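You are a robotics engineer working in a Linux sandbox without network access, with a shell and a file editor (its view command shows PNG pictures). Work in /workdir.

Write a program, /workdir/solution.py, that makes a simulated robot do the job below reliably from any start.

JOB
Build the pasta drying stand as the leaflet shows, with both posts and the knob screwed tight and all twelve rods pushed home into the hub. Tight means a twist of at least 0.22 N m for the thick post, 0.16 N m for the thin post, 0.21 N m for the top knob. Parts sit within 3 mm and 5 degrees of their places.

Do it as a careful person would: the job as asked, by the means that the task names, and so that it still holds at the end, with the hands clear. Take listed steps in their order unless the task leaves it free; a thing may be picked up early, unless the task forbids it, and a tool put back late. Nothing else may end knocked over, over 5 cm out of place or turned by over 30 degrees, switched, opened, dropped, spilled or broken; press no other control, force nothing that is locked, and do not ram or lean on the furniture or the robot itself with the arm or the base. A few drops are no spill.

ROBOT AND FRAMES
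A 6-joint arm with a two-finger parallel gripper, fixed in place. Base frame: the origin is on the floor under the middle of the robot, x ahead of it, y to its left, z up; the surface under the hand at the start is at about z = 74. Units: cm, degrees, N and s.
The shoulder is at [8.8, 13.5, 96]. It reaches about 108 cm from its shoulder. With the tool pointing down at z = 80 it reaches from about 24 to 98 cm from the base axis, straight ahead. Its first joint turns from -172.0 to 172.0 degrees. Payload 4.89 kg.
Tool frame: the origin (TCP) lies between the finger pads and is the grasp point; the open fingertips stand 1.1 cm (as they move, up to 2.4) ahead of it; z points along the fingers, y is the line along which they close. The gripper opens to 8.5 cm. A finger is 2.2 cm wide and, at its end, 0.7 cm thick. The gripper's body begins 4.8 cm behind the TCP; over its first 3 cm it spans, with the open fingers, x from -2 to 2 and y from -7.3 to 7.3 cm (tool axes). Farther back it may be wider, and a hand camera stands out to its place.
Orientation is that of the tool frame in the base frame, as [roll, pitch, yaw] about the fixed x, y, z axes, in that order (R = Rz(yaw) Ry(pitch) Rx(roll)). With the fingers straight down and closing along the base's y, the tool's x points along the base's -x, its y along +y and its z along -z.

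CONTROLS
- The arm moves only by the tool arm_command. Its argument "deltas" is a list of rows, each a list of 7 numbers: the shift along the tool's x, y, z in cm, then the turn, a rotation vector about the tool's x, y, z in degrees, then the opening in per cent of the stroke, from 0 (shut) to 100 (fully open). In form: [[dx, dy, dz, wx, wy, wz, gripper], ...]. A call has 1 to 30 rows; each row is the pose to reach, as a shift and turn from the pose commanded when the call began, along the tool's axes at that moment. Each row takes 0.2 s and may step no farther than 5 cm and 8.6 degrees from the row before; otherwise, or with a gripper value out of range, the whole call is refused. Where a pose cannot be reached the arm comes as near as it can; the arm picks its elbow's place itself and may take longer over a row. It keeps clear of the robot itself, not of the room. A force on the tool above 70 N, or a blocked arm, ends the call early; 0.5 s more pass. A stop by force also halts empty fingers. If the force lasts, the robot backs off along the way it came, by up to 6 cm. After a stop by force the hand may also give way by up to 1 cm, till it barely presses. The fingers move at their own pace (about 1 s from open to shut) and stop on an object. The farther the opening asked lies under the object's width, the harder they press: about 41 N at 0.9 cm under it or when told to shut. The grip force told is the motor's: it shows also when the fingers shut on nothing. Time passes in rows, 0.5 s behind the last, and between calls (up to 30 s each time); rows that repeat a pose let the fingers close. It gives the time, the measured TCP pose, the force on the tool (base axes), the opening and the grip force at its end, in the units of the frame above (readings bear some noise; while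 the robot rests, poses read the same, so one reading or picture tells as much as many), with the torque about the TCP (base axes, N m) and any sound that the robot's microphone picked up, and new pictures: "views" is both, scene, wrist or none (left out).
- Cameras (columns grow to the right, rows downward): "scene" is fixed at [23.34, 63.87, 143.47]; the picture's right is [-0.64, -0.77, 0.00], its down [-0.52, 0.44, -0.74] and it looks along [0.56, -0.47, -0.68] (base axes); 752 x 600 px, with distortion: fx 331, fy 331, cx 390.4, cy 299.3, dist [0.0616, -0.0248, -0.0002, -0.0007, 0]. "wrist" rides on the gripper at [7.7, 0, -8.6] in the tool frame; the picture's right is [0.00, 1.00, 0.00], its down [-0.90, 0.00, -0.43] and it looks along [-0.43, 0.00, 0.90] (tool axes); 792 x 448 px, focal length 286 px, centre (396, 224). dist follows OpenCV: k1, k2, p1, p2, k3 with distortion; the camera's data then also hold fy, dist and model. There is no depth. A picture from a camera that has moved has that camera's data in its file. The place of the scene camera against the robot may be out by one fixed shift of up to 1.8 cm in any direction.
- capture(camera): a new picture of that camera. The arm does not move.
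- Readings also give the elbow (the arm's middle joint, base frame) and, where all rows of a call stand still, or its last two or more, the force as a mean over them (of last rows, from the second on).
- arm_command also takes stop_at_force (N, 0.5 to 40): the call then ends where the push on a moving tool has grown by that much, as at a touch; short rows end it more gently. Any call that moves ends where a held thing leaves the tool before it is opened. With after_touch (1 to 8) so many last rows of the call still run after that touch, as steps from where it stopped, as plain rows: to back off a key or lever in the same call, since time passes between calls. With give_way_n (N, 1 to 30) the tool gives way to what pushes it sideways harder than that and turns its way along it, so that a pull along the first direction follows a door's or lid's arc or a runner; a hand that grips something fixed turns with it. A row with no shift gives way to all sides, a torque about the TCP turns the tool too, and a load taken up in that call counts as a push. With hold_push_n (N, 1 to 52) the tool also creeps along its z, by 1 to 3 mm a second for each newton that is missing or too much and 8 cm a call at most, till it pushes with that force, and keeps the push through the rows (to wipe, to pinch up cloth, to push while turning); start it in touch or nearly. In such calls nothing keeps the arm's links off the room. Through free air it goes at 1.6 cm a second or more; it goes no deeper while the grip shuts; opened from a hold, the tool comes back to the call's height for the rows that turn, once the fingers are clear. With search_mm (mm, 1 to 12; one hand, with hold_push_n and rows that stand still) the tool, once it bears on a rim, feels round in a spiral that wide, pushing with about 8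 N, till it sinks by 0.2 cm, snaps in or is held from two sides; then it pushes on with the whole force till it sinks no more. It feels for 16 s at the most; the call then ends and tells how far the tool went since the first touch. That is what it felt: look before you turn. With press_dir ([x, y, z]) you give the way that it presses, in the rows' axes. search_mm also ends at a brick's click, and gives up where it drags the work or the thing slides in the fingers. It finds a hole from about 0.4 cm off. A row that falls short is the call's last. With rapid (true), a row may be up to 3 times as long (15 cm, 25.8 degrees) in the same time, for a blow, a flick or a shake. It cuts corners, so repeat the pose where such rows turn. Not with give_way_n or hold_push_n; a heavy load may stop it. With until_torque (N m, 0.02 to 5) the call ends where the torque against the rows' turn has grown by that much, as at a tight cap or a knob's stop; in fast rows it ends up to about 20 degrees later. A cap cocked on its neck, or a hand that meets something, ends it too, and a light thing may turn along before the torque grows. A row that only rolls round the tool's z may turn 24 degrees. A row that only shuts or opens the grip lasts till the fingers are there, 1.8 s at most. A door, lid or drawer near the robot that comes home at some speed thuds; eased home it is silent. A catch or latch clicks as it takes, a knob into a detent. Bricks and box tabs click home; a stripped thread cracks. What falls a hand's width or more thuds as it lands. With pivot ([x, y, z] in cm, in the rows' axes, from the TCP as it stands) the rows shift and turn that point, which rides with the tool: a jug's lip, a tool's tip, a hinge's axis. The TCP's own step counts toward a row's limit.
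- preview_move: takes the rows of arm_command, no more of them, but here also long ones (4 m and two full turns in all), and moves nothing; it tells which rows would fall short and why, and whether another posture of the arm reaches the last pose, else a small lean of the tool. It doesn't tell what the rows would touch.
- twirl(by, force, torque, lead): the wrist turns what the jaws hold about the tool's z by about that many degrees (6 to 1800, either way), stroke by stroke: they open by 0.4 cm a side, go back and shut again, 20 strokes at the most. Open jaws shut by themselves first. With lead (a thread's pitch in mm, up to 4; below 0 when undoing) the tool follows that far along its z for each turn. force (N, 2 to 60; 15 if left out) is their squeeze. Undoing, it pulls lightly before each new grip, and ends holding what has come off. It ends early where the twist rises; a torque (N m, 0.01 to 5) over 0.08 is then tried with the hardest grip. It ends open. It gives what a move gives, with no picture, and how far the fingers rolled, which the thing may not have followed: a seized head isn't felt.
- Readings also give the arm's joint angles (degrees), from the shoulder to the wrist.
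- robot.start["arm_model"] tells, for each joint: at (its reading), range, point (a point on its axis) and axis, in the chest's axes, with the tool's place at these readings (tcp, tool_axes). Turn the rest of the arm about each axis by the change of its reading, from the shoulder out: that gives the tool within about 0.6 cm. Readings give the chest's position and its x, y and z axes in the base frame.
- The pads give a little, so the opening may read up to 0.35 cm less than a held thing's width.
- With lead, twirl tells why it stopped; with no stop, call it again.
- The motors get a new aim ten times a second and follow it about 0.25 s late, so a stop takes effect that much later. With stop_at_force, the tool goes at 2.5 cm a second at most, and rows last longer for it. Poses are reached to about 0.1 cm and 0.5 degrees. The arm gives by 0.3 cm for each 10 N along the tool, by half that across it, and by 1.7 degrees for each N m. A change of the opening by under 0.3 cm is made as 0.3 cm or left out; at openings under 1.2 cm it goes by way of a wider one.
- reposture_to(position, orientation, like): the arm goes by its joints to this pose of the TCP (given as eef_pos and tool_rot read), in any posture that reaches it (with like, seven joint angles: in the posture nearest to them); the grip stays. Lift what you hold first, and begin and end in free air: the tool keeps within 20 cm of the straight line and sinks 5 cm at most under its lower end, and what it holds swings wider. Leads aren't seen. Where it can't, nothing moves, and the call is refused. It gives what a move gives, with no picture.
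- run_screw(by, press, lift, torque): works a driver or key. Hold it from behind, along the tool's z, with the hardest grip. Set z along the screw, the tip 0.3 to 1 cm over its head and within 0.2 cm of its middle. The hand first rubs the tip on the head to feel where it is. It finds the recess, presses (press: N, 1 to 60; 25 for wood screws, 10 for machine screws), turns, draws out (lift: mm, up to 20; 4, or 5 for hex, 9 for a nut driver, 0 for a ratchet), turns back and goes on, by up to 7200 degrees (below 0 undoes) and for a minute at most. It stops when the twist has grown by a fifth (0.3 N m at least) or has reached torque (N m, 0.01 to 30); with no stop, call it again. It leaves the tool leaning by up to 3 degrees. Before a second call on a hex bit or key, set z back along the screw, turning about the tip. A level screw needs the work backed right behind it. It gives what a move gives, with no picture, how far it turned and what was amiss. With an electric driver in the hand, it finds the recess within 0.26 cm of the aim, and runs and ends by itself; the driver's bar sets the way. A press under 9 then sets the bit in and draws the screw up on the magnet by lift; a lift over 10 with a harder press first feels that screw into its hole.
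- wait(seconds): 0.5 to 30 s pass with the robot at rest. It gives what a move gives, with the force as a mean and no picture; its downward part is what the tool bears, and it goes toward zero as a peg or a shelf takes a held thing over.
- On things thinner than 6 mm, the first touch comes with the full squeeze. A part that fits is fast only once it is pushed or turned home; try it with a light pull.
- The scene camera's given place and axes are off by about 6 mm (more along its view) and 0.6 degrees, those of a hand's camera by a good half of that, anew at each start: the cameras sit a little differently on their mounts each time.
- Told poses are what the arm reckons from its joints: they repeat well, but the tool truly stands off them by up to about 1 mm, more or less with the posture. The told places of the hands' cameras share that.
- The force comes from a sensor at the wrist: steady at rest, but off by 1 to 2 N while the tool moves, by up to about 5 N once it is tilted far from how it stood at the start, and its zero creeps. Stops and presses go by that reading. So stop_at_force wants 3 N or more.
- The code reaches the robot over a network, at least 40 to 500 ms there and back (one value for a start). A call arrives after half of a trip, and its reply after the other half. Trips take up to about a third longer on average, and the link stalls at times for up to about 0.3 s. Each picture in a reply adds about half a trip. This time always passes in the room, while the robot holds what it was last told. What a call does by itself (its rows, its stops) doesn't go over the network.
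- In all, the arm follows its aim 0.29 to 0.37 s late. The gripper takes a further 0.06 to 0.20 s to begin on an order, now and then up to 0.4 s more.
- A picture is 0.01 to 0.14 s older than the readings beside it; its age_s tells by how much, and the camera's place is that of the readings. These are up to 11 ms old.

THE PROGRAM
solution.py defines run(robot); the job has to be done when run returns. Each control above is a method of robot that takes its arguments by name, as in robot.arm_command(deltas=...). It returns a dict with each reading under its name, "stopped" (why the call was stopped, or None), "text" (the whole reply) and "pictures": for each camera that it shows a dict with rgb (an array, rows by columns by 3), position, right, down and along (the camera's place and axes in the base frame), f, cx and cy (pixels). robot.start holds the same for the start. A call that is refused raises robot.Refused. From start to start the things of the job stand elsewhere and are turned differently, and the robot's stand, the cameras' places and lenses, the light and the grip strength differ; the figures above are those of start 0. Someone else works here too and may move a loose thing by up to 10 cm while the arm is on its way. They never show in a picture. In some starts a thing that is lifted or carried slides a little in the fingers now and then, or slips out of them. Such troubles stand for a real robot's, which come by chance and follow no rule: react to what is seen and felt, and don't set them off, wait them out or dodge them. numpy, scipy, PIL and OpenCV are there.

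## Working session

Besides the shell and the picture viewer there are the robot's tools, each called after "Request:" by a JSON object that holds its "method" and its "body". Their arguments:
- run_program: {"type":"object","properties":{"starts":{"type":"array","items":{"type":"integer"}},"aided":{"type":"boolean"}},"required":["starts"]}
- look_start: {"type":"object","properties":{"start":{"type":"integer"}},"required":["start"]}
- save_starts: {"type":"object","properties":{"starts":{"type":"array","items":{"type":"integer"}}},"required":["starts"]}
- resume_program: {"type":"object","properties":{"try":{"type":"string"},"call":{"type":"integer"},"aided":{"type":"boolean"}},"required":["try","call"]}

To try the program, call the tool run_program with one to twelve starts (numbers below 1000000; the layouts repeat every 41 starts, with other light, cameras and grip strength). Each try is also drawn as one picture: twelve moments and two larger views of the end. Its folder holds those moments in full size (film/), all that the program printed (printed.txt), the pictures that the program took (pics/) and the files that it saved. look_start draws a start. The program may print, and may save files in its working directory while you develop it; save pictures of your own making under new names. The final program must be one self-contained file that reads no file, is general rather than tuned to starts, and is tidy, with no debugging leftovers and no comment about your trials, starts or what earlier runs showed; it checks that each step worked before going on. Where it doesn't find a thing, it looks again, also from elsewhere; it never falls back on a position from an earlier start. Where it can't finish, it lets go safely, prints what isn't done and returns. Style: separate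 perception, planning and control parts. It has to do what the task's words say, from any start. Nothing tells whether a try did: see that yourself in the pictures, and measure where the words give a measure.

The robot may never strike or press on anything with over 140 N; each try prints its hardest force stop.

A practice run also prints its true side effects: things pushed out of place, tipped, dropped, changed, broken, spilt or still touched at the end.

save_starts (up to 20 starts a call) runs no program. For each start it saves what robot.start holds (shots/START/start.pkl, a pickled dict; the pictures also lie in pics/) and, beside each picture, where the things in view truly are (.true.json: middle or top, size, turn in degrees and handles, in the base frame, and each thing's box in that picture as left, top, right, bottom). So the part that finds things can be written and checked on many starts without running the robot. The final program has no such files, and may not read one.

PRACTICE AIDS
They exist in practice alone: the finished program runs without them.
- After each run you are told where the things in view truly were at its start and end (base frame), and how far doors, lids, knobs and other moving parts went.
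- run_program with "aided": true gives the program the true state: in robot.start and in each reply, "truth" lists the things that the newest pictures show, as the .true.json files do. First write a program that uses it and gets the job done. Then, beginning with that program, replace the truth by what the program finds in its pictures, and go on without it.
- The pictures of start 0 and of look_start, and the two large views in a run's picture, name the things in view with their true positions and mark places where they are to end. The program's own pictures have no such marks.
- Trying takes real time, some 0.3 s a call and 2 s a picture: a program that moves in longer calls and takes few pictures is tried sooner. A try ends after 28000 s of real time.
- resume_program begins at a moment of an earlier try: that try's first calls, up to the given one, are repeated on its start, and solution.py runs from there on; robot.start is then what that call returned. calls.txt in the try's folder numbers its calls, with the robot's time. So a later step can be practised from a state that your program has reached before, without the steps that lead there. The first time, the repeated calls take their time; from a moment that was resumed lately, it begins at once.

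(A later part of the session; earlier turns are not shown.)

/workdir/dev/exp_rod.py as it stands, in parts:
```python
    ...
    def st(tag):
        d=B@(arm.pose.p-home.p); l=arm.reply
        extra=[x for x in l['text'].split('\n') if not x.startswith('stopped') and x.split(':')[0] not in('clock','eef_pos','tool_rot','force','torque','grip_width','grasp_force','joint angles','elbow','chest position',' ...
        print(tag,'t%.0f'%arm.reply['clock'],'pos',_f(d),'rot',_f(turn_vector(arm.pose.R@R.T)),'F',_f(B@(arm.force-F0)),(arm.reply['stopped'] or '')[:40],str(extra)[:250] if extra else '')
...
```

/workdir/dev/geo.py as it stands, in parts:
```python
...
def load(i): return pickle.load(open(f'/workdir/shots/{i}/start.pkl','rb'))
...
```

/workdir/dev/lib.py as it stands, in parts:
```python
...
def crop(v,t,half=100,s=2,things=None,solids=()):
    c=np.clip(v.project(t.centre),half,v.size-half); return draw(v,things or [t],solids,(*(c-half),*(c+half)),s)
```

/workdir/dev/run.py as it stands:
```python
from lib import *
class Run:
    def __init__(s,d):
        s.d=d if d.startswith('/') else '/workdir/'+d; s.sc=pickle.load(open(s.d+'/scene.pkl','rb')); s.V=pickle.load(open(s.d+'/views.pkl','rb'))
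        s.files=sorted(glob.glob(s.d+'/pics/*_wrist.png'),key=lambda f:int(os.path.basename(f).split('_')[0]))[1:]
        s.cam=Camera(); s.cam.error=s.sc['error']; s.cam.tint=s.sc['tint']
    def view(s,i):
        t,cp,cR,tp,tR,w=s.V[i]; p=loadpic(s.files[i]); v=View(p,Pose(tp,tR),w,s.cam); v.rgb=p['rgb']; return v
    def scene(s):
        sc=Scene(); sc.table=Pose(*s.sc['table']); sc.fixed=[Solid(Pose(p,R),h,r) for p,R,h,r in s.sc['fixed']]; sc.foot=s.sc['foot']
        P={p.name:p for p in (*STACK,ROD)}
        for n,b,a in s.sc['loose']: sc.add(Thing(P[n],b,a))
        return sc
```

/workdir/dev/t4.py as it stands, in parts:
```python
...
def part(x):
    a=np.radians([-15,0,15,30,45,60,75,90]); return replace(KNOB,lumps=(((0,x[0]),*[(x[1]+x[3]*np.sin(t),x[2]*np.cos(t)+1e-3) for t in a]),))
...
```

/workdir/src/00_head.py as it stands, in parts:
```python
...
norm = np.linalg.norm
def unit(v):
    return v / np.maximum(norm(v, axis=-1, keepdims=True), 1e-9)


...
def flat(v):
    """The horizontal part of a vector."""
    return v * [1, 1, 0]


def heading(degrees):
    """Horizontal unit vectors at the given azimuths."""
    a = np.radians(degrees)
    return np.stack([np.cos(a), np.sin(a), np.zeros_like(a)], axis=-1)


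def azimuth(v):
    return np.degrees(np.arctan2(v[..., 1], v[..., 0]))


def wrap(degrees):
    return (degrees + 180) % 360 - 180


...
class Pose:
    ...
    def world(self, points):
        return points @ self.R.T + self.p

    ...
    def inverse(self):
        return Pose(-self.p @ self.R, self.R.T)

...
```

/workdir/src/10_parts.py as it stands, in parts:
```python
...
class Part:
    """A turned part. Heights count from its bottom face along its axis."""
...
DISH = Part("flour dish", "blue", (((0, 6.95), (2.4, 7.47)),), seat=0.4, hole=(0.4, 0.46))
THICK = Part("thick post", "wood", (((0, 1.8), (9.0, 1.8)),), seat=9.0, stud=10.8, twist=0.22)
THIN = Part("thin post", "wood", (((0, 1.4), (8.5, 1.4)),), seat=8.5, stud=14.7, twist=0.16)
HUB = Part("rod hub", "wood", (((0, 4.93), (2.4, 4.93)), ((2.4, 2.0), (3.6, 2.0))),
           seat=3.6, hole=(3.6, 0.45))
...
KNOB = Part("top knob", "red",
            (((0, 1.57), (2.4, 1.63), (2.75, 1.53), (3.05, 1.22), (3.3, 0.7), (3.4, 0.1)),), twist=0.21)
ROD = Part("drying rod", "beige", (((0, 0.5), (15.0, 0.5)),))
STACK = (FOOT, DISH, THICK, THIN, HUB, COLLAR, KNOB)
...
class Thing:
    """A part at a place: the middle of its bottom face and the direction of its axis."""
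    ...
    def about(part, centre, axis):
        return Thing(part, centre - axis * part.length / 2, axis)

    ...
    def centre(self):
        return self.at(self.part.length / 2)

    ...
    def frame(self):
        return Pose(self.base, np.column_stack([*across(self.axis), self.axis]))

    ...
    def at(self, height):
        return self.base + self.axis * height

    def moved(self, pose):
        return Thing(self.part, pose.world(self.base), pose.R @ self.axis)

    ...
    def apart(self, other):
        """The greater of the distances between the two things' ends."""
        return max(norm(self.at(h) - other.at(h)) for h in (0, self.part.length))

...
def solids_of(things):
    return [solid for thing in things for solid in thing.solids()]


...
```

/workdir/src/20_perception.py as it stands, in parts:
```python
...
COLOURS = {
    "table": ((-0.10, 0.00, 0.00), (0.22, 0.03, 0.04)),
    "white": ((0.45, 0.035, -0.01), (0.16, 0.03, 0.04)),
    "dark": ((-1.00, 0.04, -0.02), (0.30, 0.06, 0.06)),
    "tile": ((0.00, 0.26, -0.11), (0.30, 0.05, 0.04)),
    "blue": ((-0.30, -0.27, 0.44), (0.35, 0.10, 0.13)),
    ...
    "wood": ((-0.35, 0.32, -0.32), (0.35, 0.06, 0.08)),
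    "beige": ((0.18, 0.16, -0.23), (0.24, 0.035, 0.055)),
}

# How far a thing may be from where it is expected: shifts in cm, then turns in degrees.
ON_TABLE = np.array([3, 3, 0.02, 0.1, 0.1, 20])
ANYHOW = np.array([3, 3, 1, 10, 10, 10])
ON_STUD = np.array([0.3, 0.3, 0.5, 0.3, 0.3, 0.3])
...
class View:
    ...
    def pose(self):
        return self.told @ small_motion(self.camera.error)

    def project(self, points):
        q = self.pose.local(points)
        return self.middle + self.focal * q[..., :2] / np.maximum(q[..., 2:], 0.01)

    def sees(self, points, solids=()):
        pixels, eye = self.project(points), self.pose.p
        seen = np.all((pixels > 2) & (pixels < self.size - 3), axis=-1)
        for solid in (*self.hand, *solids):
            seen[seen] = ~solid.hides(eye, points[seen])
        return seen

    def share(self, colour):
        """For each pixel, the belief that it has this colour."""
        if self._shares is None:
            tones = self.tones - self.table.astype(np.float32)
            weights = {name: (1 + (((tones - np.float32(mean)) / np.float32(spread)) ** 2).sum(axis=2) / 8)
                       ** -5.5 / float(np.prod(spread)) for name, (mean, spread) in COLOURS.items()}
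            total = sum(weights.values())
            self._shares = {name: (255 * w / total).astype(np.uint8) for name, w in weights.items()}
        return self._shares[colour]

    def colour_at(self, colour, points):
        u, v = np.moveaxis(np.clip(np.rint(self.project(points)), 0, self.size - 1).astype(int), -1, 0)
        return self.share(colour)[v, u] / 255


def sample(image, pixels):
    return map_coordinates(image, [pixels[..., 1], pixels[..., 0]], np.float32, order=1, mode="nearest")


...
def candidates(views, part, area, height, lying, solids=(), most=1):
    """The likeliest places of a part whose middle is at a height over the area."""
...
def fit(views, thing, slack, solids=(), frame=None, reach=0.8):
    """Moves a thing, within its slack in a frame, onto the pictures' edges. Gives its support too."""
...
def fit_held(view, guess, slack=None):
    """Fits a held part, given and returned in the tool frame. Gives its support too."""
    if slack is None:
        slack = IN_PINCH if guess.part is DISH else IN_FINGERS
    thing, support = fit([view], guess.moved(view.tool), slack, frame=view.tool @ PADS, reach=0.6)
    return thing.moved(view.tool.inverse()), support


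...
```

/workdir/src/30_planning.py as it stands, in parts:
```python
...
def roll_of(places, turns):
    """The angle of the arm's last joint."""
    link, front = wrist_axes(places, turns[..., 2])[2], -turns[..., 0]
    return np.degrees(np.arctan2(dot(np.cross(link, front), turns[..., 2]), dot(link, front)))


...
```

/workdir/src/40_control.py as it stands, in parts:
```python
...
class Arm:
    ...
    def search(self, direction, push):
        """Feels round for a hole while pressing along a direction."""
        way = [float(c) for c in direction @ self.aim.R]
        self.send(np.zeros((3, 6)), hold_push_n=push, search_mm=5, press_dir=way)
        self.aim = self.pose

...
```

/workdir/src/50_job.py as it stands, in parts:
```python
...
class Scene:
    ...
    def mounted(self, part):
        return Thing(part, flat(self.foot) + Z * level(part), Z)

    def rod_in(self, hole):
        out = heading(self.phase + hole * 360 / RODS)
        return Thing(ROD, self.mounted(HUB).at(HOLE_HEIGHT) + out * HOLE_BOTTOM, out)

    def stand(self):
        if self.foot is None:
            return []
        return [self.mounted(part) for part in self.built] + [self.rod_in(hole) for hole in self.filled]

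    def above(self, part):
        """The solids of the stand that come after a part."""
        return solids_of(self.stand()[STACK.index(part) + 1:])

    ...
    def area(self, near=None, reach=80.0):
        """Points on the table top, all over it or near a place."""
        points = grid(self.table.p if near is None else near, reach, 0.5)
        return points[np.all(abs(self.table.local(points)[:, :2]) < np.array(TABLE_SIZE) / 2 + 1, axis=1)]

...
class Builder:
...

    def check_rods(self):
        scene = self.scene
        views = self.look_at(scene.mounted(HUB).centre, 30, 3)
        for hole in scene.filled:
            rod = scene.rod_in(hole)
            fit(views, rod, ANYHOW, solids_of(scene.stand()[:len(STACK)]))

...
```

View /workdir/dev/o.png

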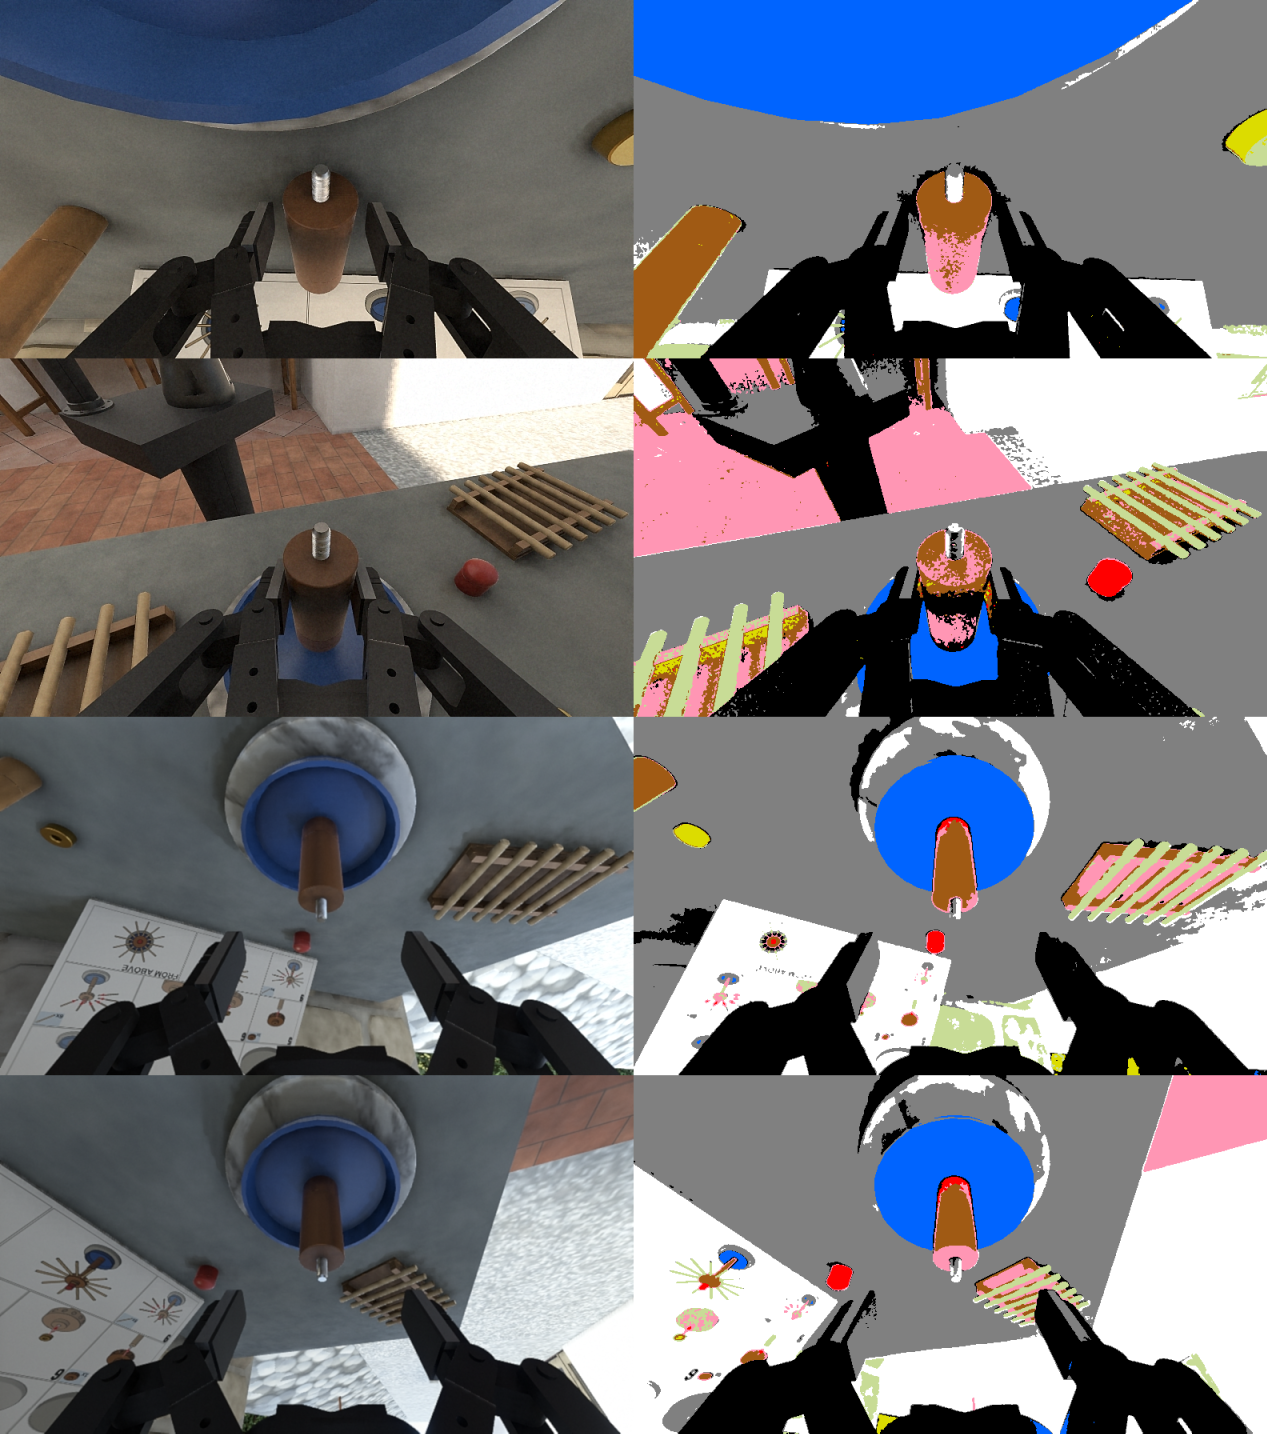

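```bash
cd /workdir/dev && cat > cases.py <<'EOF'
from run import *
import re
def cases(dirs,part,who):
    """(run, view indices, thing) for logged fits of an upright part"""
    for d in dirs:
        r=Run(d); L=open(d+'/log.txt').read().split('\n'); looks=[]; last=''; seen=0
        for i,l in enumerate(L):
            if l.startswith(' look'): looks.append(int(l.split()[1]))
            if l.startswith('  fit '+who+' '+part.name) and (who!='fit_held' or L[i-1].startswith('>> check_load')):
                c=np.array(eval(re.search(r'\[[^\]]*\]',l).group(0))); seen+=1
                if seen<=1: yield r,looks[-2:] if who=='check_seat' else looks[-1:],Thing.about(part,c,Z)
EOF
cat > t_thick2.py <<'EOF'
from cases import *
dirs=sorted(glob.glob('/workdir/runs/023_*')); T=[]
for who in('check_seat','fit_held'):
  for r,idx,t in cases(dirs,THICK,who):
    for i in idx:
        v=r.view(i); sh=t.frame.world(np.vstack([heading(np.arange(0,360,10))*1.72+Z*h for h in np.linspace(.1,8.9,30)]))
        sh=sh[(unit(flat(sh-t.base))*unit(v.pose.p-sh)).sum(1)>-0.05]; sh=sh[v.sees(sh)]
        px=v.project(sh); T.append(np.column_stack([sample(v.tones[...,c],px) for c in range(3)])-v.table)
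T=np.vstack(T); print(len(T))
for lo,hi in((-3,-1.4),(-1.4,-1),(-1,-.7),(-.7,-.4),(-.4,-.1),(-.1,1)):
    m=T[(T[:,0]>lo)&(T[:,0]<=hi)]; print(lo,hi,len(m),np.percentile(m[:,1],[5,25,50,75,95]),np.percentile(m[:,2],[5,25,50,75,95]))
EOF
python3 t_thick2.py
```

```text
17731
-3 -1.4 980 [0.09 0.2  0.29 0.36 0.46] [-0.31 -0.2  -0.11 -0.03  0.12]
-1.4 -1 954 [0.11 0.25 0.32 0.37 0.42] [-0.34 -0.23 -0.14 -0.05  0.16]
-1 -0.7 5078 [0.2  0.34 0.38 0.41 0.43] [-0.37 -0.31 -0.24 -0.13  0.14]
-0.7 -0.4 9334 [0.2  0.31 0.38 0.41 0.43] [-0.38 -0.33 -0.26 -0.12  0.11]
-0.4 -0.1 1377 [0.18 0.23 0.27 0.31 0.37] [-0.26 -0.16 -0.09 -0.01  0.07]
-0.1 1 8 [0.09 0.11 0.11 0.22 0.25] [-0.11 -0.04 -0.01  0.01  0.01]
```

```bash
cd /workdir && python3 - <<'EOF'
import re
p='src/20_perception.py'; s=open(p).read()
s=s.replace('''    "beige": ((0.18, 0.16, -0.23), (0.24, 0.035, 0.055)),
}
''','''    "beige": ((0.18, 0.16, -0.23), (0.24, 0.035, 0.055)),
}
# The thick post's dark wood takes in the other browns, as its sheen and shade do.
WALNUT = ((-0.85, 0.32, -0.17), (0.45, 0.08, 0.13))
''')
old=s[s.index('    def share(self, colour):'):s.index('    def colour_at(')]
new='''    def share(self, colour):
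        """For each pixel, the belief that it has this colour."""
        if self._shares is None:
            tones = self.tones - self.table.astype(np.float32)

            def weight(mean, spread):
                distance = (((tones - np.float32(mean)) / np.float32(spread)) ** 2).sum(axis=2)
                return (1 + distance / 8) ** -5.5 / float(np.prod(spread))

            weights, walnut = {name: weight(*model) for name, model in COLOURS.items()}, weight(*WALNUT)
            total = sum(weights.values())
            shares = {name: w / total for name, w in weights.items()}
            shares["walnut"] = (walnut + weights["wood"] + weights["tile"]) / (walnut + total)
            self._shares = {name: (255 * share).astype(np.uint8) for name, share in shares.items()}
        return self._shares[colour]

'''
s=s.replace(old,new); open(p,'w').write(s)
p='src/10_parts.py'; s=open(p).read()
s=s.replace('Part("thick post", "wood"','Part("thick post", "walnut"'); open(p,'w').write(s)
EOF
cd dev && cat > t_thick3.py <<'EOF'
from cases import *
dirs=sorted(glob.glob('/workdir/runs/023_*'))
for who in('check_seat','fit_held'):
  o=[]
  for r,idx,t in cases(dirs,THICK,who):
    vs=[r.view(i) for i in idx]
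    if who=='check_seat': f,s=fit(vs,t,ON_STUD,reach=.6)
    else: f,s=fit_held(vs[0],t.moved(vs[0].tool.inverse())); f=f.moved(vs[0].tool)
    o.append('%.2f/%.2f'%(s,f.apart(t)))
  print(who,*o)
for d in dirs:
    r=Run(d); sc=r.scene(); L=open(d+'/log.txt').read().split('\n'); k=[i for i,l in enumerate(L) if l.startswith('cal')][0]
    n=sum(l.startswith(' look') for l in L[:k]); vs=[r.view(i) for i in range(n)]
    fs=[fit(vs,g,ON_TABLE,sc.fixed) for h,ly in((4.5,False),(1.8,True)) for g in candidates(vs,THICK,sc.area(),h,ly,sc.fixed,3)]
    t=sc.all(THICK)[0]; print(d[-8:],*['%.2f(%.1f)'%(s,norm(f.centre-t.centre)) for f,s in sorted(fs,key=lambda f:-f[1])])
EOF
python3 t_thick3.py
```

```text
check_seat 0.96/0.03 0.95/0.04 0.96/0.03 0.95/0.02 0.94/0.03 0.94/0.03 0.95/0.01 0.96/0.02 0.95/0.02 0.95/0.04 0.96/0.02
fit_held 0.88/0.11 0.91/0.37 0.69/0.10 0.83/0.04 0.79/0.04 0.86/0.11 0.90/0.11 0.86/0.02 0.95/0.07 0.83/0.15 0.71/0.12 0.86/0.07
3_start0 0.97(0.0) 0.36(15.5) 0.25(37.8) 0.22(38.1) 0.19(38.2)
3_start1 0.98(0.0) 0.37(40.3) 0.32(45.4) 0.29(34.3) 0.23(3.9) 0.20(2.8)
_start10 0.97(0.0) 0.42(16.4) 0.37(15.1) 0.28(15.6)
3_start2 0.98(0.0) 0.70(31.5) 0.35(16.1) 0.32(27.0) 0.18(3.8) 0.12(3.8)
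_start20 0.97(0.0) 0.32(47.0) 0.30(45.0) 0.30(16.6) 0.20(3.8) 0.15(40.8)
_start28 0.90(0.0) 0.30(67.0) 0.29(34.0) 0.26(18.2)
_start32 0.95(0.0) 0.38(39.7) 0.33(20.3) 0.27(35.4)
3_start5 0.96(0.0) 0.41(28.4) 0.40(49.8) 0.36(39.6) 0.32(45.8) 0.27(45.6)
3_start6 0.93(0.0) 0.43(23.0) 0.30(39.0) 0.29(40.2) 0.22(15.1) 0.17(40.5)
3_start7 0.98(0.0) 0.38(9.8) 0.36(20.4) 0.31(47.3)
3_start8 0.95(0.0) 0.39(30.5) 0.30(37.2) 0.28(3.7) 0.22(31.0) 0.16(5.1)
3_start9 0.97(0.0) 0.43(31.2) 0.31(32.5) 0.31(16.1) 0.30(32.8)
```

```bash
cd /workdir/dev && cat > t4.py <<'EOF'
from cases import *
d='/workdir/runs/023_start2'
r=Run(d); sc=r.scene(); L=open(d+'/log.txt').read().split('\n'); k=[i for i,l in enumerate(L) if l.startswith('cal')][0]
n=sum(l.startswith(' look') for l in L[:k]); vs=[r.view(i) for i in range(n)]
fs=[fit(vs,g,ON_TABLE,sc.fixed) for h,ly in((4.5,False),(1.8,True)) for g in candidates(vs,THICK,sc.area(),h,ly,sc.fixed,3)]
f=sorted(fs,key=lambda f:-f[1])[1][0]; print(f.centre,f.axis,[(t.part.name,t.centre) for t in sc.loose[:6]])
ims=[crop(v,f,60,2) for v in vs if v.sees(f.centre[None])[0]]
cv2.imwrite('o.png',np.hstack(ims[:6]))
EOF
python3 t4.py
```

```text
[ 21.01 -46.96  75.8 ] [-0.28  0.96  0.  ] [('flour dish', array([102.15,  -8.22,  75.21])), ('thick post', array([ 45.88, -27.55,  75.8 ])), ('thin post', array([ 51.  , -42.18,  78.25])), ('rod hub', array([ 44.22, -63.41,  75.2 ])), ('brass collar', array([ 56.97, -45.75,  74.5 ])), ('top knob', array([ 86.52, -25.64,  75.71]))]
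```

View /workdir/dev/o.png

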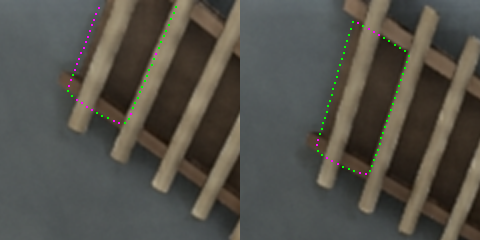

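```bash
cd /workdir && ls shots | wc -l && python3 - <<'EOF'
import json,glob,pickle,numpy as np,os
rows=[]
for d in sorted(glob.glob('shots/*'),key=lambda d:int(os.path.basename(d))):
    T=[]
    for f in glob.glob(d+'/pics/*.true.json')+glob.glob(d+'/*.true.json'):
        j=json.load(open(f)); T+= j if isinstance(j,list) else j.get('things',[])
    ft=[t for t in T if 'foot' in t.get('name','')]
    if not ft: print(d,'nofoot',T[:1]); continue
    m=np.array(ft[0].get('middle',ft[0].get('top'))); st=pickle.load(open(d+'/start.pkl','rb'))
    j0=st['arm_model']['joints'][0] if isinstance(st['arm_model'],dict) and 'joints' in st['arm_model'] else None
    rows.append((np.hypot(m[0]-6,m[1]),os.path.basename(d),m,j0 and j0['point'],st['chest position']))
for r in sorted(rows,key=lambda r:-r[0]): print('%.1f'%r[0],r[1],r[2],r[3],r[4])
EOF
grep -n "" runs/023_start32/log.txt | sed -n '/screw thin/,+12p' | cut -c1-170 | head -20; grep cal runs/023_start32/log.txt
```

```text
40
160:>> screw thin post
161:!! screw there is no free way
162:>> recover
163: c87 t252 recover/grip 2 [84.33,-36.58,101.23] e [-0.01,-0.02,-0.] q7 6 F [0.,0.2,-0.2] Tz 0.0 w 5.88 0.0  
164: c88 t254 recover/travel 3 [84.31,-36.53,103.27] e [0.,0.,0.] q7 6 F [-0.2,0.5,0.2] Tz 0.02 w 5.88 0.1  ['out of reach, approached as far as the arm can: row 2 (row 2
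165:>> screw thin post
166:!! screw there is no free way
167:>> recover
168: c89 t255 recover/grip 2 [84.3,-36.53,103.26] e [-0.01,0.,-0.01] q7 6 F [0.,0.6,0.3] Tz 0.01 w 7.28 0.2  
169: c90 t256 recover/travel 3 [84.1,-36.47,104.23] e [0.,0.,0.] q7 6 F [-0.6,0.,-0.1] Tz -0.02 w 7.28 0.2  ['out of reach, approached as far as the arm can: row 1 (row 1
170:>> screw thin post
171:!! screw there is no free way
172:>> recover
175:>> screw thin post
176:!! screw there is no free way
177:>> recover
178: c93 t260 recover/grip 2 [84.,-36.39,104.85] e [-0.01,0.01,-0.01] q7 6 F [0.1,-0.1,0.7] Tz -0.02 w 8.53 0.1  
179: c94 t261 recover/travel 4 [83.87,-36.39,105.47] e [0.,0.,0.] q7 6 F [-0.5,-0.1,0.1] Tz -0.03 w 8.53 0.2  ['out of reach, approached as far as the arm can: row 1 (row
180:>> screw thin post
181:!! screw there is no free way
cal [0.29,0.31,0.51,0.44,-0.35,0.05] foot [84.34,-36.52,74.] cpu 50Traceback (most recent call last):
  File "<stdin>", line 11, in <module>
IndexError: too many indices for array: array is 0-dimensional, but 1 were indexed
```

```bash
cd /workdir && ls shots/0 shots/0/pics; python3 - <<'EOF'
import json,glob,pickle,numpy as np,os
f=glob.glob('shots/0/**/*scene*.true.json',recursive=True)[0]; j=json.load(open(f)); print(str(j)[:400])
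print(str(pickle.load(open('shots/0/start.pkl','rb'))['arm_model'])[:500])
EOF
```

```text
shots/0:
pics
start.pkl

shots/0/pics:
000_scene.json
000_scene.png
000_scene.true.json
000_wrist.json
000_wrist.png
000_wrist.true.json
{'time_s': 0.0, 'things': [{'name': 'marble foot', 'centre': [53.7, -18.9, 76.2], 'size': [19.0, 19.0, 4.4], 'yaw': -44.0, 'tilt': 0, 'foot_top_z': [74.0, 78.4], 'box': [501, 275, 568, 322]}, {'name': 'flour dish', 'centre': [91.8, -22.0, 75.2], 'size': [15.0, 15.0, 2.4], 'yaw': -131.0, 'tilt': 0, 'foot_top_z': [74.0, 76.4], 'box': [430, 228, 470, 254]}, {'name': 'rod hub', 'centre': [38.5, -66.7,
{'at': [-11.74, 6.63, 0.0, 96.07, 102.85, 90.05, -11.79], 'range': [[-170.0, 170.0], [-95.0, 112.0], [0.0, 0.0], [2.0, 164.0], [-66.0, 273.0], [-170.0, 170.0], [-175.0, 175.0]], 'point': [[6.0, 0.0, 0.0], [8.81, 13.51, 0.0], [8.81, 13.51, 0.0], [10.95, -0.31, 42.22], [48.39, -8.09, 33.59], [50.97, 4.34, 33.59], [60.79, 2.29, 23.62]], 'axis': [[0.0, 0.0, 1.0], [0.2035, 0.9791, 0.0], [0.0, 0.0, 0.0], [0.2035, 0.9791, 0.0], [-0.2035, -0.9791, 0.0], [-0.9791, 0.2035, -0.0026], [0.0024, -0.0014, -1.0
```

```bash
cd /workdir && python3 - <<'EOF'
import json,glob,pickle,numpy as np,os
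rows=[]
for d in glob.glob('shots/*'):
    T=sum((json.load(open(f))['things'] for f in glob.glob(d+'/pics/*.true.json')),[])
    m=np.array([t for t in T if 'foot' in t['name']][0]['centre']); st=pickle.load(open(d+'/start.pkl','rb'))
    far=max(np.hypot(t['centre'][0]-6,t['centre'][1]) for t in T)
    rows.append((np.hypot(m[0]-6,m[1]),os.path.basename(d),far,st['chest position'][2]))
print(' '.join('%s:%.1f(%.0f,%.0f)'%(r[1],r[0],r[2],r[3]) for r in sorted(rows,key=lambda r:-r[0])))
EOF
```

```text
32:86.4(102,96) 28:78.2(104,96) 12:74.5(101,96) 39:74.4(88,96) 31:73.0(90,96) 4:71.7(100,96) 22:71.6(94,96) 33:71.4(95,96) 18:71.4(89,96) 16:71.0(96,96) 26:69.7(94,96) 1:69.2(86,96) 10:69.0(99,96) 34:69.0(98,96) 24:68.7(88,96) 37:68.7(104,96) 14:67.6(94,96) 30:66.3(105,96) 3:65.5(94,96) 11:64.3(101,96) 23:62.6(96,96) 17:62.2(79,96) 38:62.1(86,96) 36:61.5(100,96) 25:60.2(87,96) 9:60.1(89,96) 5:60.1(92,96) 20:59.5(96,96) 2:58.8(96,96) 19:57.3(88,96) 35:57.2(97,96) 7:55.9(93,96) 13:54.8(85,96) 29:52.6(87,96) 8:52.6(86,96) 0:51.3(89,96) 27:49.6(91,96) 15:47.8(76,96) 21:43.3(87,96) 6:41.9(85,96)
```

```bash
cd /workdir && awk '/>> insert_rod/{n++} n==1' runs/023_start28/log.txt | cut -c1-170 | head -20; grep phase runs/023_start28/log.txt
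```

```text
>> insert_rod
>> pick drying rod drying rod 
 c200 t544 go/travel 14 [50.43,-50.37,86.24] e [-0.04,-0.05,-0.02] q7 6 F [-0.7,0.4,0.2] Tz 0.01 w 2.25 0.2  
 look 48
  fit resight drying rod [49.23,-47.34,76.09] d [0.07,-0.12,-0.] ang 0.1 sup 0.98
 c201 t545 pick/travel 2 [50.35,-50.09,84.32] e [-0.02,-0.03,0.02] q7 6 F [-0.8,-0.2,0.2] Tz 0.01 w 2.25 0.1  
 c202 t550 pick/feel 17 [49.8,-48.74,77.53] e [-0.01,-0.02,0.08] q7 7 F [-0.9,-0.2,0.1] Tz 0.01 w 2.25 0.0  
 look 49
  fit pick drying rod [49.26,-47.33,76.09] d [0.03,0.01,-0.] ang 0.0 sup 0.91
 c203 t552 pick/grip 2 [49.79,-48.74,77.52] e [-0.02,-0.02,0.07] q7 7 F [-1.,-0.1,0.3] Tz 0.01 w 0.97 29.0  
 look 50
  fit fit_held drying rod [49.21,-47.35,76.03] d [-0.02,-0.01,-0.06] ang 0.6 sup 0.85
  fit pick drying rod [49.21,-47.35,76.09] d [-0.05,-0.02,-0.] ang 0.2 sup 0.82
 c204 t554 pick/travel 3 [49.8,-48.73,80.02] e [-0.01,-0.01,0.07] q7 6 F [-0.8,-0.2,-0.7] Tz -0.02 w 0.97 29.2  
!! insert_rod there is no free way
>> recover
  phase -1.35 [73.03,-40.32,74.]
```

View /workdir/runs/023_start28/film.png

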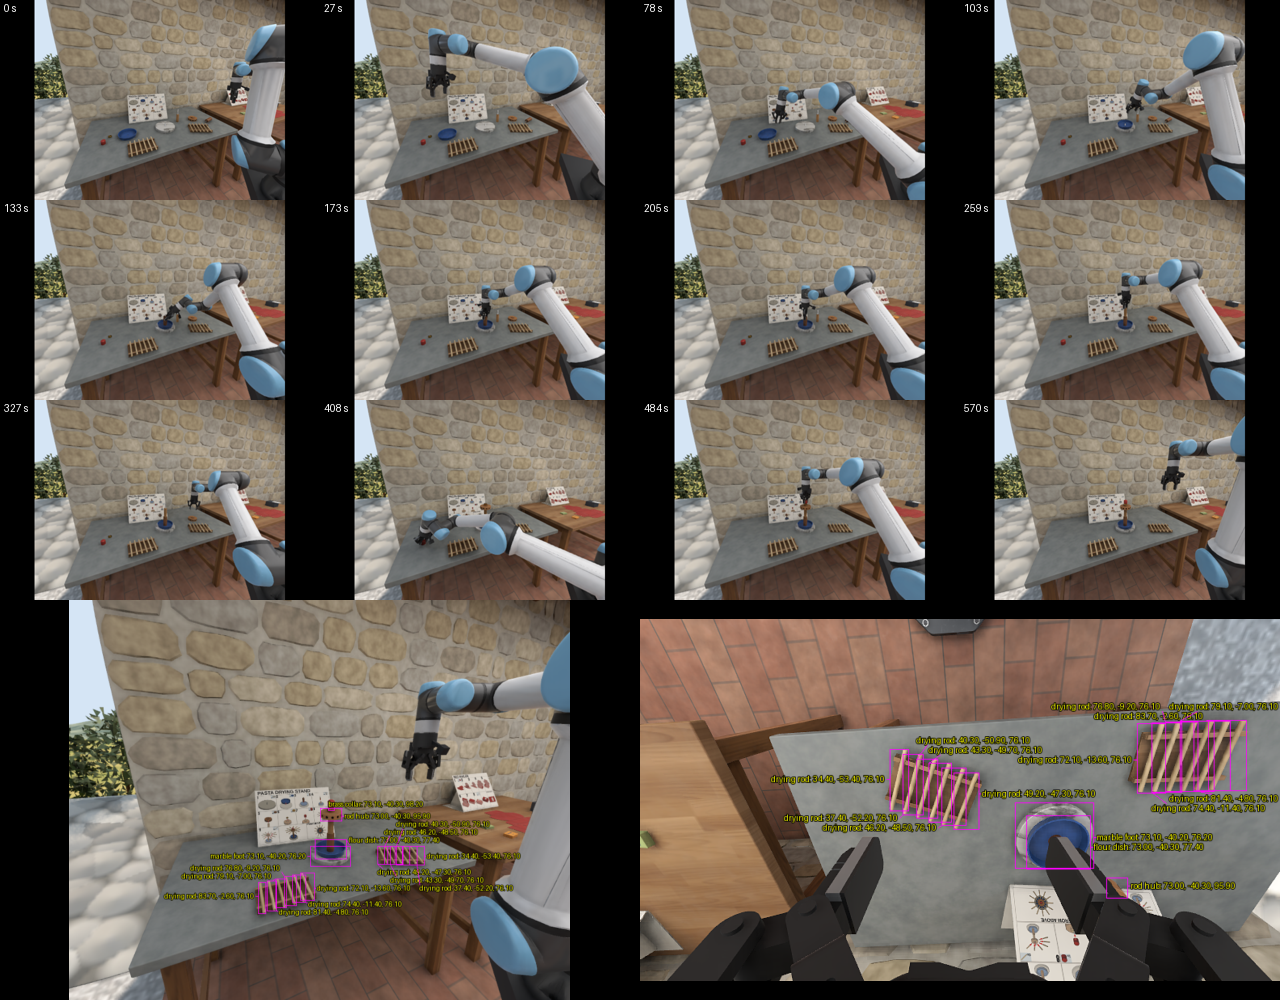

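```bash
cd /workdir && ls -d runs/*/ | tr '\n' ' '; echo; ls runs/*/scene.pkl | wc -l; ls dev; python3 - <<'EOF'
import json,glob
T=json.load(open('/workdir/shots/12/pics/000_scene.true.json'))['things']
for t in T[:7]: print(t)
EOF
```

```text
runs/002_start1/ runs/004_start4/ runs/005_start4/ runs/006_start4/ runs/007_start4/ runs/008_start4/ runs/009_start4/ runs/010_start4/ runs/011_start4/ runs/012_start4/ runs/013_start4/ runs/014_start4/ runs/015_start4/ runs/016_start4/ runs/017_start4/ runs/018_start4/ runs/019_start0/ runs/019_start1/ runs/019_start2/ runs/019_start3/ runs/019_start5/ runs/019_start6/ runs/019_start7/ runs/019_start8/ runs/020_start0/ runs/020_start32/ runs/021_start0/ runs/021_start3/ runs/022_start0/ runs/023_start0/ runs/023_start1/ runs/023_start10/ runs/023_start2/ runs/023_start20/ runs/023_start28/ runs/023_start32/ runs/023_start5/ runs/023_start6/ runs/023_start7/ runs/023_start8/ runs/023_start9/ runs/024_start0/ runs/025_start0/ runs/026_start0/ runs/027_start0/ 
16
a.png
b.png
base.py
cal0.py
cases.py
col.py
col2.py
dims.py
exp_rod.py
fing.py
fit0.py
geo.py
hook.py
lib.py
m0.png
m12.png
m16.png
m4.png
m8.png
mont.py
o.png
rods.py
run.py
src_v1
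t1.py
t2.py
t3.py
t4.py
t_thick.py
t_thick2.py
t_thick3.py
tile.py
tq.py
{'name': 'marble foot', 'centre': [71.6, -35.4, 76.2], 'size': [19.0, 19.0, 4.4], 'yaw': -147.0, 'tilt': 0, 'foot_top_z': [74.0, 78.4], 'box': [387, 341, 444, 370]}
{'name': 'flour dish', 'centre': [104.8, -20.8, 75.2], 'size': [15.0, 15.0, 2.4], 'yaw': -54.0, 'tilt': 0, 'foot_top_z': [74.0, 76.4], 'box': [294, 334, 337, 355]}
{'name': 'rod hub', 'centre': [56.5, -76.8, 75.8], 'size': [9.8, 9.8, 3.6], 'yaw': -19.0, 'tilt': 0, 'foot_top_z': [74.0, 77.6], 'box': [491, 322, 519, 336]}
{'name': 'brass collar', 'centre': [87.1, -21.7, 74.5], 'size': [2.8, 2.8, 1.0], 'yaw': 127.0, 'tilt': 0, 'foot_top_z': [74.0, 75.0], 'box': [350, 354, 358, 361]}
{'name': 'drying rod', 'centre': [88.1, 2.2, 76.1], 'size': [15.0, 1.0, 1.0], 'yaw': -37.0, 'tilt': 0, 'foot_top_z': [75.6, 76.6], 'box': [292, 368, 299, 396]}
{'name': 'drying rod', 'centre': [86.1, -0.4, 76.1], 'size': [15.0, 1.0, 1.0], 'yaw': -37.0, 'tilt': 0, 'foot_top_z': [75.6, 76.6], 'box': [304, 367, 311, 393]}
{'name': 'drying rod', 'centre': [84.2, -3.0, 76.1], 'size': [15.0, 1.0, 1.0], 'yaw': -37.0, 'tilt': 0, 'foot_top_z': [75.6, 76.6], 'box': [314, 365, 323, 392]}
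```

```bash
cd /workdir/dev && cat > t5.py <<'EOF'
from cases import *
for k in (0,1,5,6,7,8,9,10):
    d='/workdir/runs/023_start%d'%k; r=Run(d); sc=r.scene(); L=open(d+'/log.txt').read().split('\n')
    ph=[l for l in L if l.startswith('  phase')][-1].split(); sc.phase=float(ph[1]); sc.foot=np.array(eval(ph[2])); sc.built=list(STACK)
    i=[i for i,l in enumerate(L) if 'check_rods' in l][0]; idx=[int(l.split()[1]) for l in L[i:] if l.startswith(' look')]
    vs=[r.view(i) for i in idx]; scr=solids_of(sc.stand())
    hub,s=fit(vs,sc.mounted(HUB),ON_TABLE,sc.above(HUB),reach=.5); kn,s2=fit(vs,sc.mounted(KNOB),ON_TABLE,reach=.5)
    print(k,len(vs),'hub',hub.base[:2]-sc.foot[:2],'%.2f'%s,'knob',kn.base[:2]-sc.foot[:2],'%.2f'%s2)
    o=[]
    for h in range(12):
        p=sc.rod_in(h); p=Thing(ROD,p.base,unit(p.axis-Z*.035))
        fr=Pose(p.at(1.2),p.frame.R)
        fs=[fit(vs,replace(p,base=p.at(off)),np.array([.1,.1,1,3,3,.1]),scr,frame=fr,reach=.6) for off in(0,.8,1.6)]
        t,s=max(fs,key=lambda f:f[1]); o.append((norm(flat(t.at(15)-sc.foot))-17.6,s,np.degrees(np.arcsin(t.axis[2])),wrap(azimuth(t.axis)-azimuth(p.axis))))
    print(np.array(o).T)
    if k==0: cv2.imwrite('o.png',np.vstack([v.rgb[...,::-1] for v in vs]))
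EOF
python3 t5.py
```

```text
0 3 hub [ 0.03 -0.04] 0.78 knob [-0.04  0.03] 1.00
[[-0.17 -0.13 -0.11 -0.15 -0.21 -0.2  -0.13 -0.11 -0.04 -0.16 -0.18  0.33]
 [ 0.99  0.99  0.95  0.99  0.97  0.98  0.95  0.98  0.99  0.99  0.98  0.99]
 [-1.68 -1.41 -1.89 -1.88 -1.52 -1.83 -1.83 -1.77 -2.12 -1.53 -1.3  -2.46]
 [-0.07 -0.13  0.19  0.09  0.3   0.4   0.5   0.2  -0.22 -0.08  0.41  2.66]]
1 3 hub [ 0.04 -0.01] 0.82 knob [0.08 0.07] 0.98
[[-0.1   0.   -0.1  -0.11 -0.18 -0.14 -0.11 -0.09 -0.11 -0.2  -0.12 -0.12]
 [ 0.99  0.98  1.    0.98  0.99  0.99  0.99  0.98  0.98  0.96  0.99  0.97]
 [-1.82 -2.5  -2.3  -1.97 -1.96 -2.27 -2.32 -2.53 -2.3  -1.31 -2.04 -1.83]
 [ 0.02  0.05 -0.13  0.41 -0.18  0.09 -0.09 -0.06 -0.05 -0.29  0.39 -0.18]]
5 3 hub [ 0.07 -0.02] 0.84 knob [ 0.16 -0.07] 1.00
[[ 0.03  0.   -0.01 -0.09 -0.14 -0.16 -0.1  -0.04 -0.06 -0.07 -0.02 -0.  ]
 [ 0.98  0.98  0.99  1.    0.98  1.    0.93  0.94  0.94  0.98  0.96  0.98]
 [-2.   -2.37 -2.43 -2.16 -2.15 -1.91 -2.32 -2.59 -2.18 -2.   -2.23 -2.17]
 [-0.32  0.04 -0.31 -0.1  -0.4   0.12  0.27  0.35 -0.16 -0.11  2.1   0.11]]
6 3 hub [-0.01  0.02] 0.79 knob [-0.03  0.1 ] 0.95
[[-0.14 -0.07  0.04 -0.02 -0.15 -0.08 -0.07 -0.12 -0.17 -0.16 -0.13 -0.13]
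 [ 0.98  0.99  0.99  0.99  0.99  0.98  0.99  0.98  0.96  0.99  0.99  0.98]
 [-1.58 -1.67 -2.2  -1.64 -1.59 -1.91 -2.22 -2.21 -1.92 -2.06 -2.11 -1.89]
 [ 0.31  0.42  0.49  0.06  0.23  0.52  0.42  0.23 -0.1  -0.06 -0.06  0.16]]
7 3 hub [ 0.05 -0.02] 0.80 knob [0.02 0.01] 0.99
[[-0.06  0.   -0.11 -0.12 -0.12 -0.19 -0.13 -0.08  0.03 -0.16 -0.11 -0.05]
 [ 0.98  0.97  0.98  0.99  1.    0.97  0.99  0.95  0.94  0.98  0.98  0.98]
 [-2.3  -2.17 -2.05 -2.17 -2.02 -2.03 -2.18 -2.62 -2.78 -1.74 -1.88 -2.36]
 [ 0.    0.19  0.13 -0.1   0.06  0.2  -0.06  0.12  0.08 -0.07  0.03  2.1 ]]
8 3 hub [0.01 0.05] 0.78 knob [0.01 0.08] 0.99
[[-0.09 -0.05 -0.11 -0.15 -0.06 -0.07 -0.03 -0.08 -0.19 -0.23 -0.21 -0.18]
 [ 1.    0.98  0.97  0.99  0.99  1.    0.97  0.97  0.95  0.94  0.99  0.99]
 [-2.04 -2.14 -1.4  -1.44 -1.74 -2.06 -2.27 -2.3  -1.85 -1.61 -1.72 -1.86]
 [ 0.01 -0.01 -0.12  0.35  0.26 -0.47  0.28  0.   -0.1   0.01  0.02  1.92]]
9 3 hub [ 0.06 -0.02] 0.82 knob [0.02 0.05] 1.00
[[-0.02 -0.02  0.04 -0.06 -0.11 -0.18 -0.12 -0.1   0.01 -0.07 -0.08 -0.05]
 [ 0.98  0.98  0.91  0.95  0.99  0.99  0.99  0.88  0.9   0.92  0.97  0.98]
 [-1.94 -1.95 -2.49 -1.92 -1.87 -1.96 -2.23 -2.22 -3.18 -2.28 -1.89 -2.19]
 [ 0.39 -0.   -0.06  0.09  0.2  -0.02  0.04  0.57 -0.01  0.03 -0.2   1.9 ]]
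10 3 hub [ 0.01 -0.02] 0.79 knob [-0.02  0.05] 0.99
[[-0.14 -0.06 -0.04 -0.08 -0.1  -0.14 -0.1  -0.1  -0.06 -0.13  0.12 -0.13]
 [ 0.98  0.99  0.98  0.99  0.99  0.98  0.99  0.97  0.99  0.98  0.98  0.98]
 [-1.66 -1.82 -2.17 -2.03 -1.89 -1.92 -1.86 -1.93 -2.23 -1.74 -2.19 -1.87]
 [ 0.95 -0.17 -0.26  0.09 -0.42  0.02  0.05 -0.1  -0.12  0.28  0.79  2.55]]
```

View /workdir/dev/o.png

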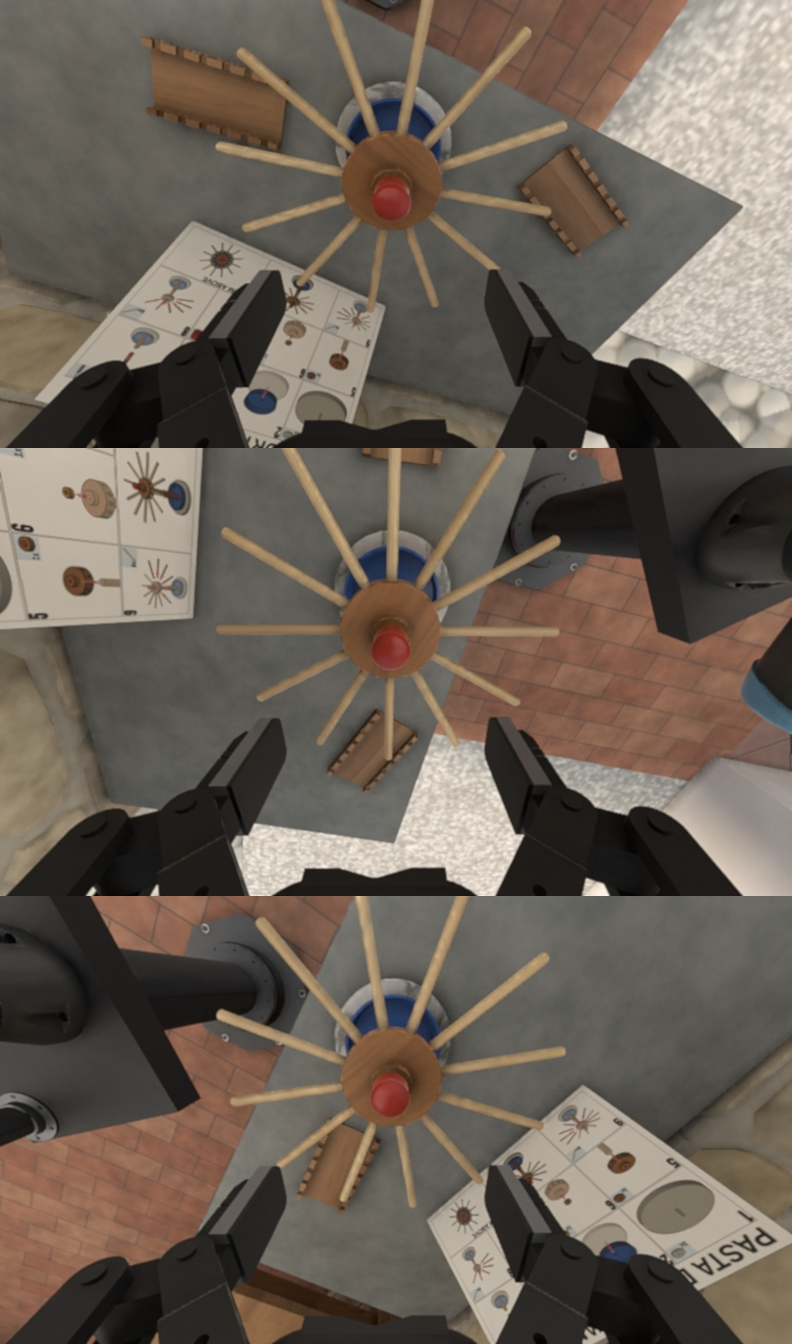

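```bash
cd /workdir && awk '/>> insert_rod/{n++} n==1' runs/023_start7/log.txt | cut -c1-200 | tail -12; grep phase runs/023_start7/log.txt; cd dev; python3 - <<'EOF'
from cases import *
for k in (7,9,1,6,8):
    d='/workdir/runs/023_start%d'%k; r=Run(d); L=open(d+'/log.txt').read().split('\n'); ph=[l for l in L if l.startswith('  phase')][-1].split(); foot=np.array(eval(ph[2])); ph=float(ph[1])
    o=[]
    for i,l in enumerate(L):
        if l.startswith('  hole'):
            j=[int(x.split()[1]) for x in L[:i] if x.startswith(' look')][-1]; t,cp,cR,tp,tR,w=r.V[j]
            ld=[x for x in L[:i] if x.startswith('  load')][-1].split(); ax=tR@np.array(eval(ld[2])); h=(azimuth(tp-foot)-ph)/30
            o.append('h%d q%.0f bank%.0f dyaw%.1f'%(round(h)%12,roll_of(tp,tR),np.degrees(np.arcsin(tR[2,1])),wrap(azimuth(ax)-ph-30*round(h))))
    print(k,' | '.join(o))
EOF
```

```text
 c208 t545 pick/travel 3 [32.27,-44.81,80.03] e [0.04,-0.09,0.04] q7 128 F [-0.4,0.,-0.3] Tz 0.0 w 0.96 30.2  
 c209 t549 go/travel 16 [63.2,-37.35,96.53] e [0.03,0.01,-0.1] q7 164 F [0.,0.3,0.6] Tz -0.02 w 0.96 29.3  
 look 52
>> check_load 
  fit fit_held drying rod [64.28,-37.75,95.19] d [-0.03,-0.01,-0.04] ang 0.5 sup 0.85
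  load [-6.35,-0.04,1.36] [1.,0.,-0.] slid 0.00
  fit fit_held drying rod [64.27,-37.75,95.19] d [-0.04,-0.01,-0.02] ang 0.3 sup 0.85
  hole 0.00
 c210 t550 push_home/travel 2 [62.66,-36.92,96.5] e [0.06,0.04,-0.13] q7 164 F [0.1,-0.1,1.] Tz 0.0 w 0.96 29.2  
 c211 t555 push_home/feel 30 [60.33,-35.51,96.61] e [0.,0.,0.] q7 164 F [0.5,-0.9,0.4] Tz 0.0 w 0.96 30.2 stopped in row 22: the force on the tool changed 
 c212 t557 release/grip 2 [60.33,-35.51,96.61] e [0.,0.,0.] q7 164 F [-0.1,-0.4,0.5] Tz -0.01 w 2.24 0.1  
 c213 t558 release/travel 3 [59.92,-36.07,100.58] e [-0.03,0.03,0.03] q7 163 F [0.4,-0.2,0.2] Tz -0.01 w 2.24 0.2  
  phase -2.87 [52.83,-30.36,74.]
7 h11 q165 bank-10 dyaw0.1 | h10 q-167 bank0 dyaw0.1 | h0 q143 bank-0 dyaw0.3 | h9 q-142 bank-0 dyaw-0.0 | h8 q-116 bank-0 dyaw0.1 | h7 q-88 bank-0 dyaw0.1 | h6 q-55 bank-0 dyaw-0.1 | h5 q-18 bank0 dyaw0.2 | h4 q21 bank-0 dyaw-0.0 | h3 q57 bank-0 dyaw-0.1 | h2 q89 bank-0 dyaw0.1 | h1 q117 bank-0 dyaw-0.0
9 h11 q164 bank-30 dyaw0.1 | h0 q152 bank-0 dyaw-0.1 | h10 q-158 bank-0 dyaw-0.3 | h1 q126 bank0 dyaw0.4 | h9 q-133 bank0 dyaw0.3 | h2 q98 bank-0 dyaw0.0 | h8 q-106 bank-0 dyaw-0.1 | h7 q-76 bank-0 dyaw-0.1 | h6 q-42 bank-0 dyaw-0.1 | h5 q-5 bank0 dyaw0.0 | h5 q-4 bank0 dyaw-0.3 | h4 q33 bank-0 dyaw-0.3 | h3 q67 bank0 dyaw0.1
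1 h10 q-166 bank20 dyaw0.3 | h11 q162 bank0 dyaw-0.1 | h9 q-147 bank-0 dyaw-0.2 | h0 q136 bank-0 dyaw-0.1 | h8 q-121 bank-0 dyaw-0.0 | h1 q108 bank-0 dyaw0.4 | h7 q-92 bank0 dyaw0.1 | h6 q-61 bank-0 dyaw-0.1 | h5 q-26 bank-0 dyaw0.2 | h4 q10 bank-0 dyaw-0.1 | h3 q46 bank0 dyaw-0.0 | h2 q78 bank-0 dyaw-0.2
6 h4 q9 bank0 dyaw0.0 | h5 q-34 bank-0 dyaw0.1 | h6 q-71 bank0 dyaw-0.2 | h3 q50 bank-0 dyaw-0.3 | h7 q-102 bank0 dyaw0.0 | h2 q84 bank-0 dyaw0.1 | h8 q-128 bank-0 dyaw-0.1 | h9 q-152 bank-0 dyaw0.0 | h10 q-165 bank20 dyaw0.2 | h11 q162 bank0 dyaw-0.1 | h0 q138 bank0 dyaw0.0 | h0 q138 bank0 dyaw-0.2 | h1 q113 bank0 dyaw0.0 | h1 q112 bank0 dyaw0.1 | h1 q112 bank0 dyaw0.2
8 h5 q-5 bank-0 dyaw-0.5 | h4 q31 bank-0 dyaw-0.2 | h6 q-43 bank-0 dyaw0.1 | h6 q-43 bank0 dyaw0.1 | h3 q70 bank-0 dyaw0.0 | h3 q70 bank-0 dyaw0.2 | h2 q100 bank0 dyaw0.0 | h1 q128 bank-0 dyaw-0.1 | h0 q153 bank0 dyaw-0.1 | h11 q163 bank-30 dyaw0.5 | h10 q-159 bank0 dyaw0.1 | h9 q-134 bank-0 dyaw0.3 | h9 q-134 bank-0 dyaw0.1 | h7 q-77 bank-0 dyaw0.1 | h8 q-107 bank0 dyaw0.1
```

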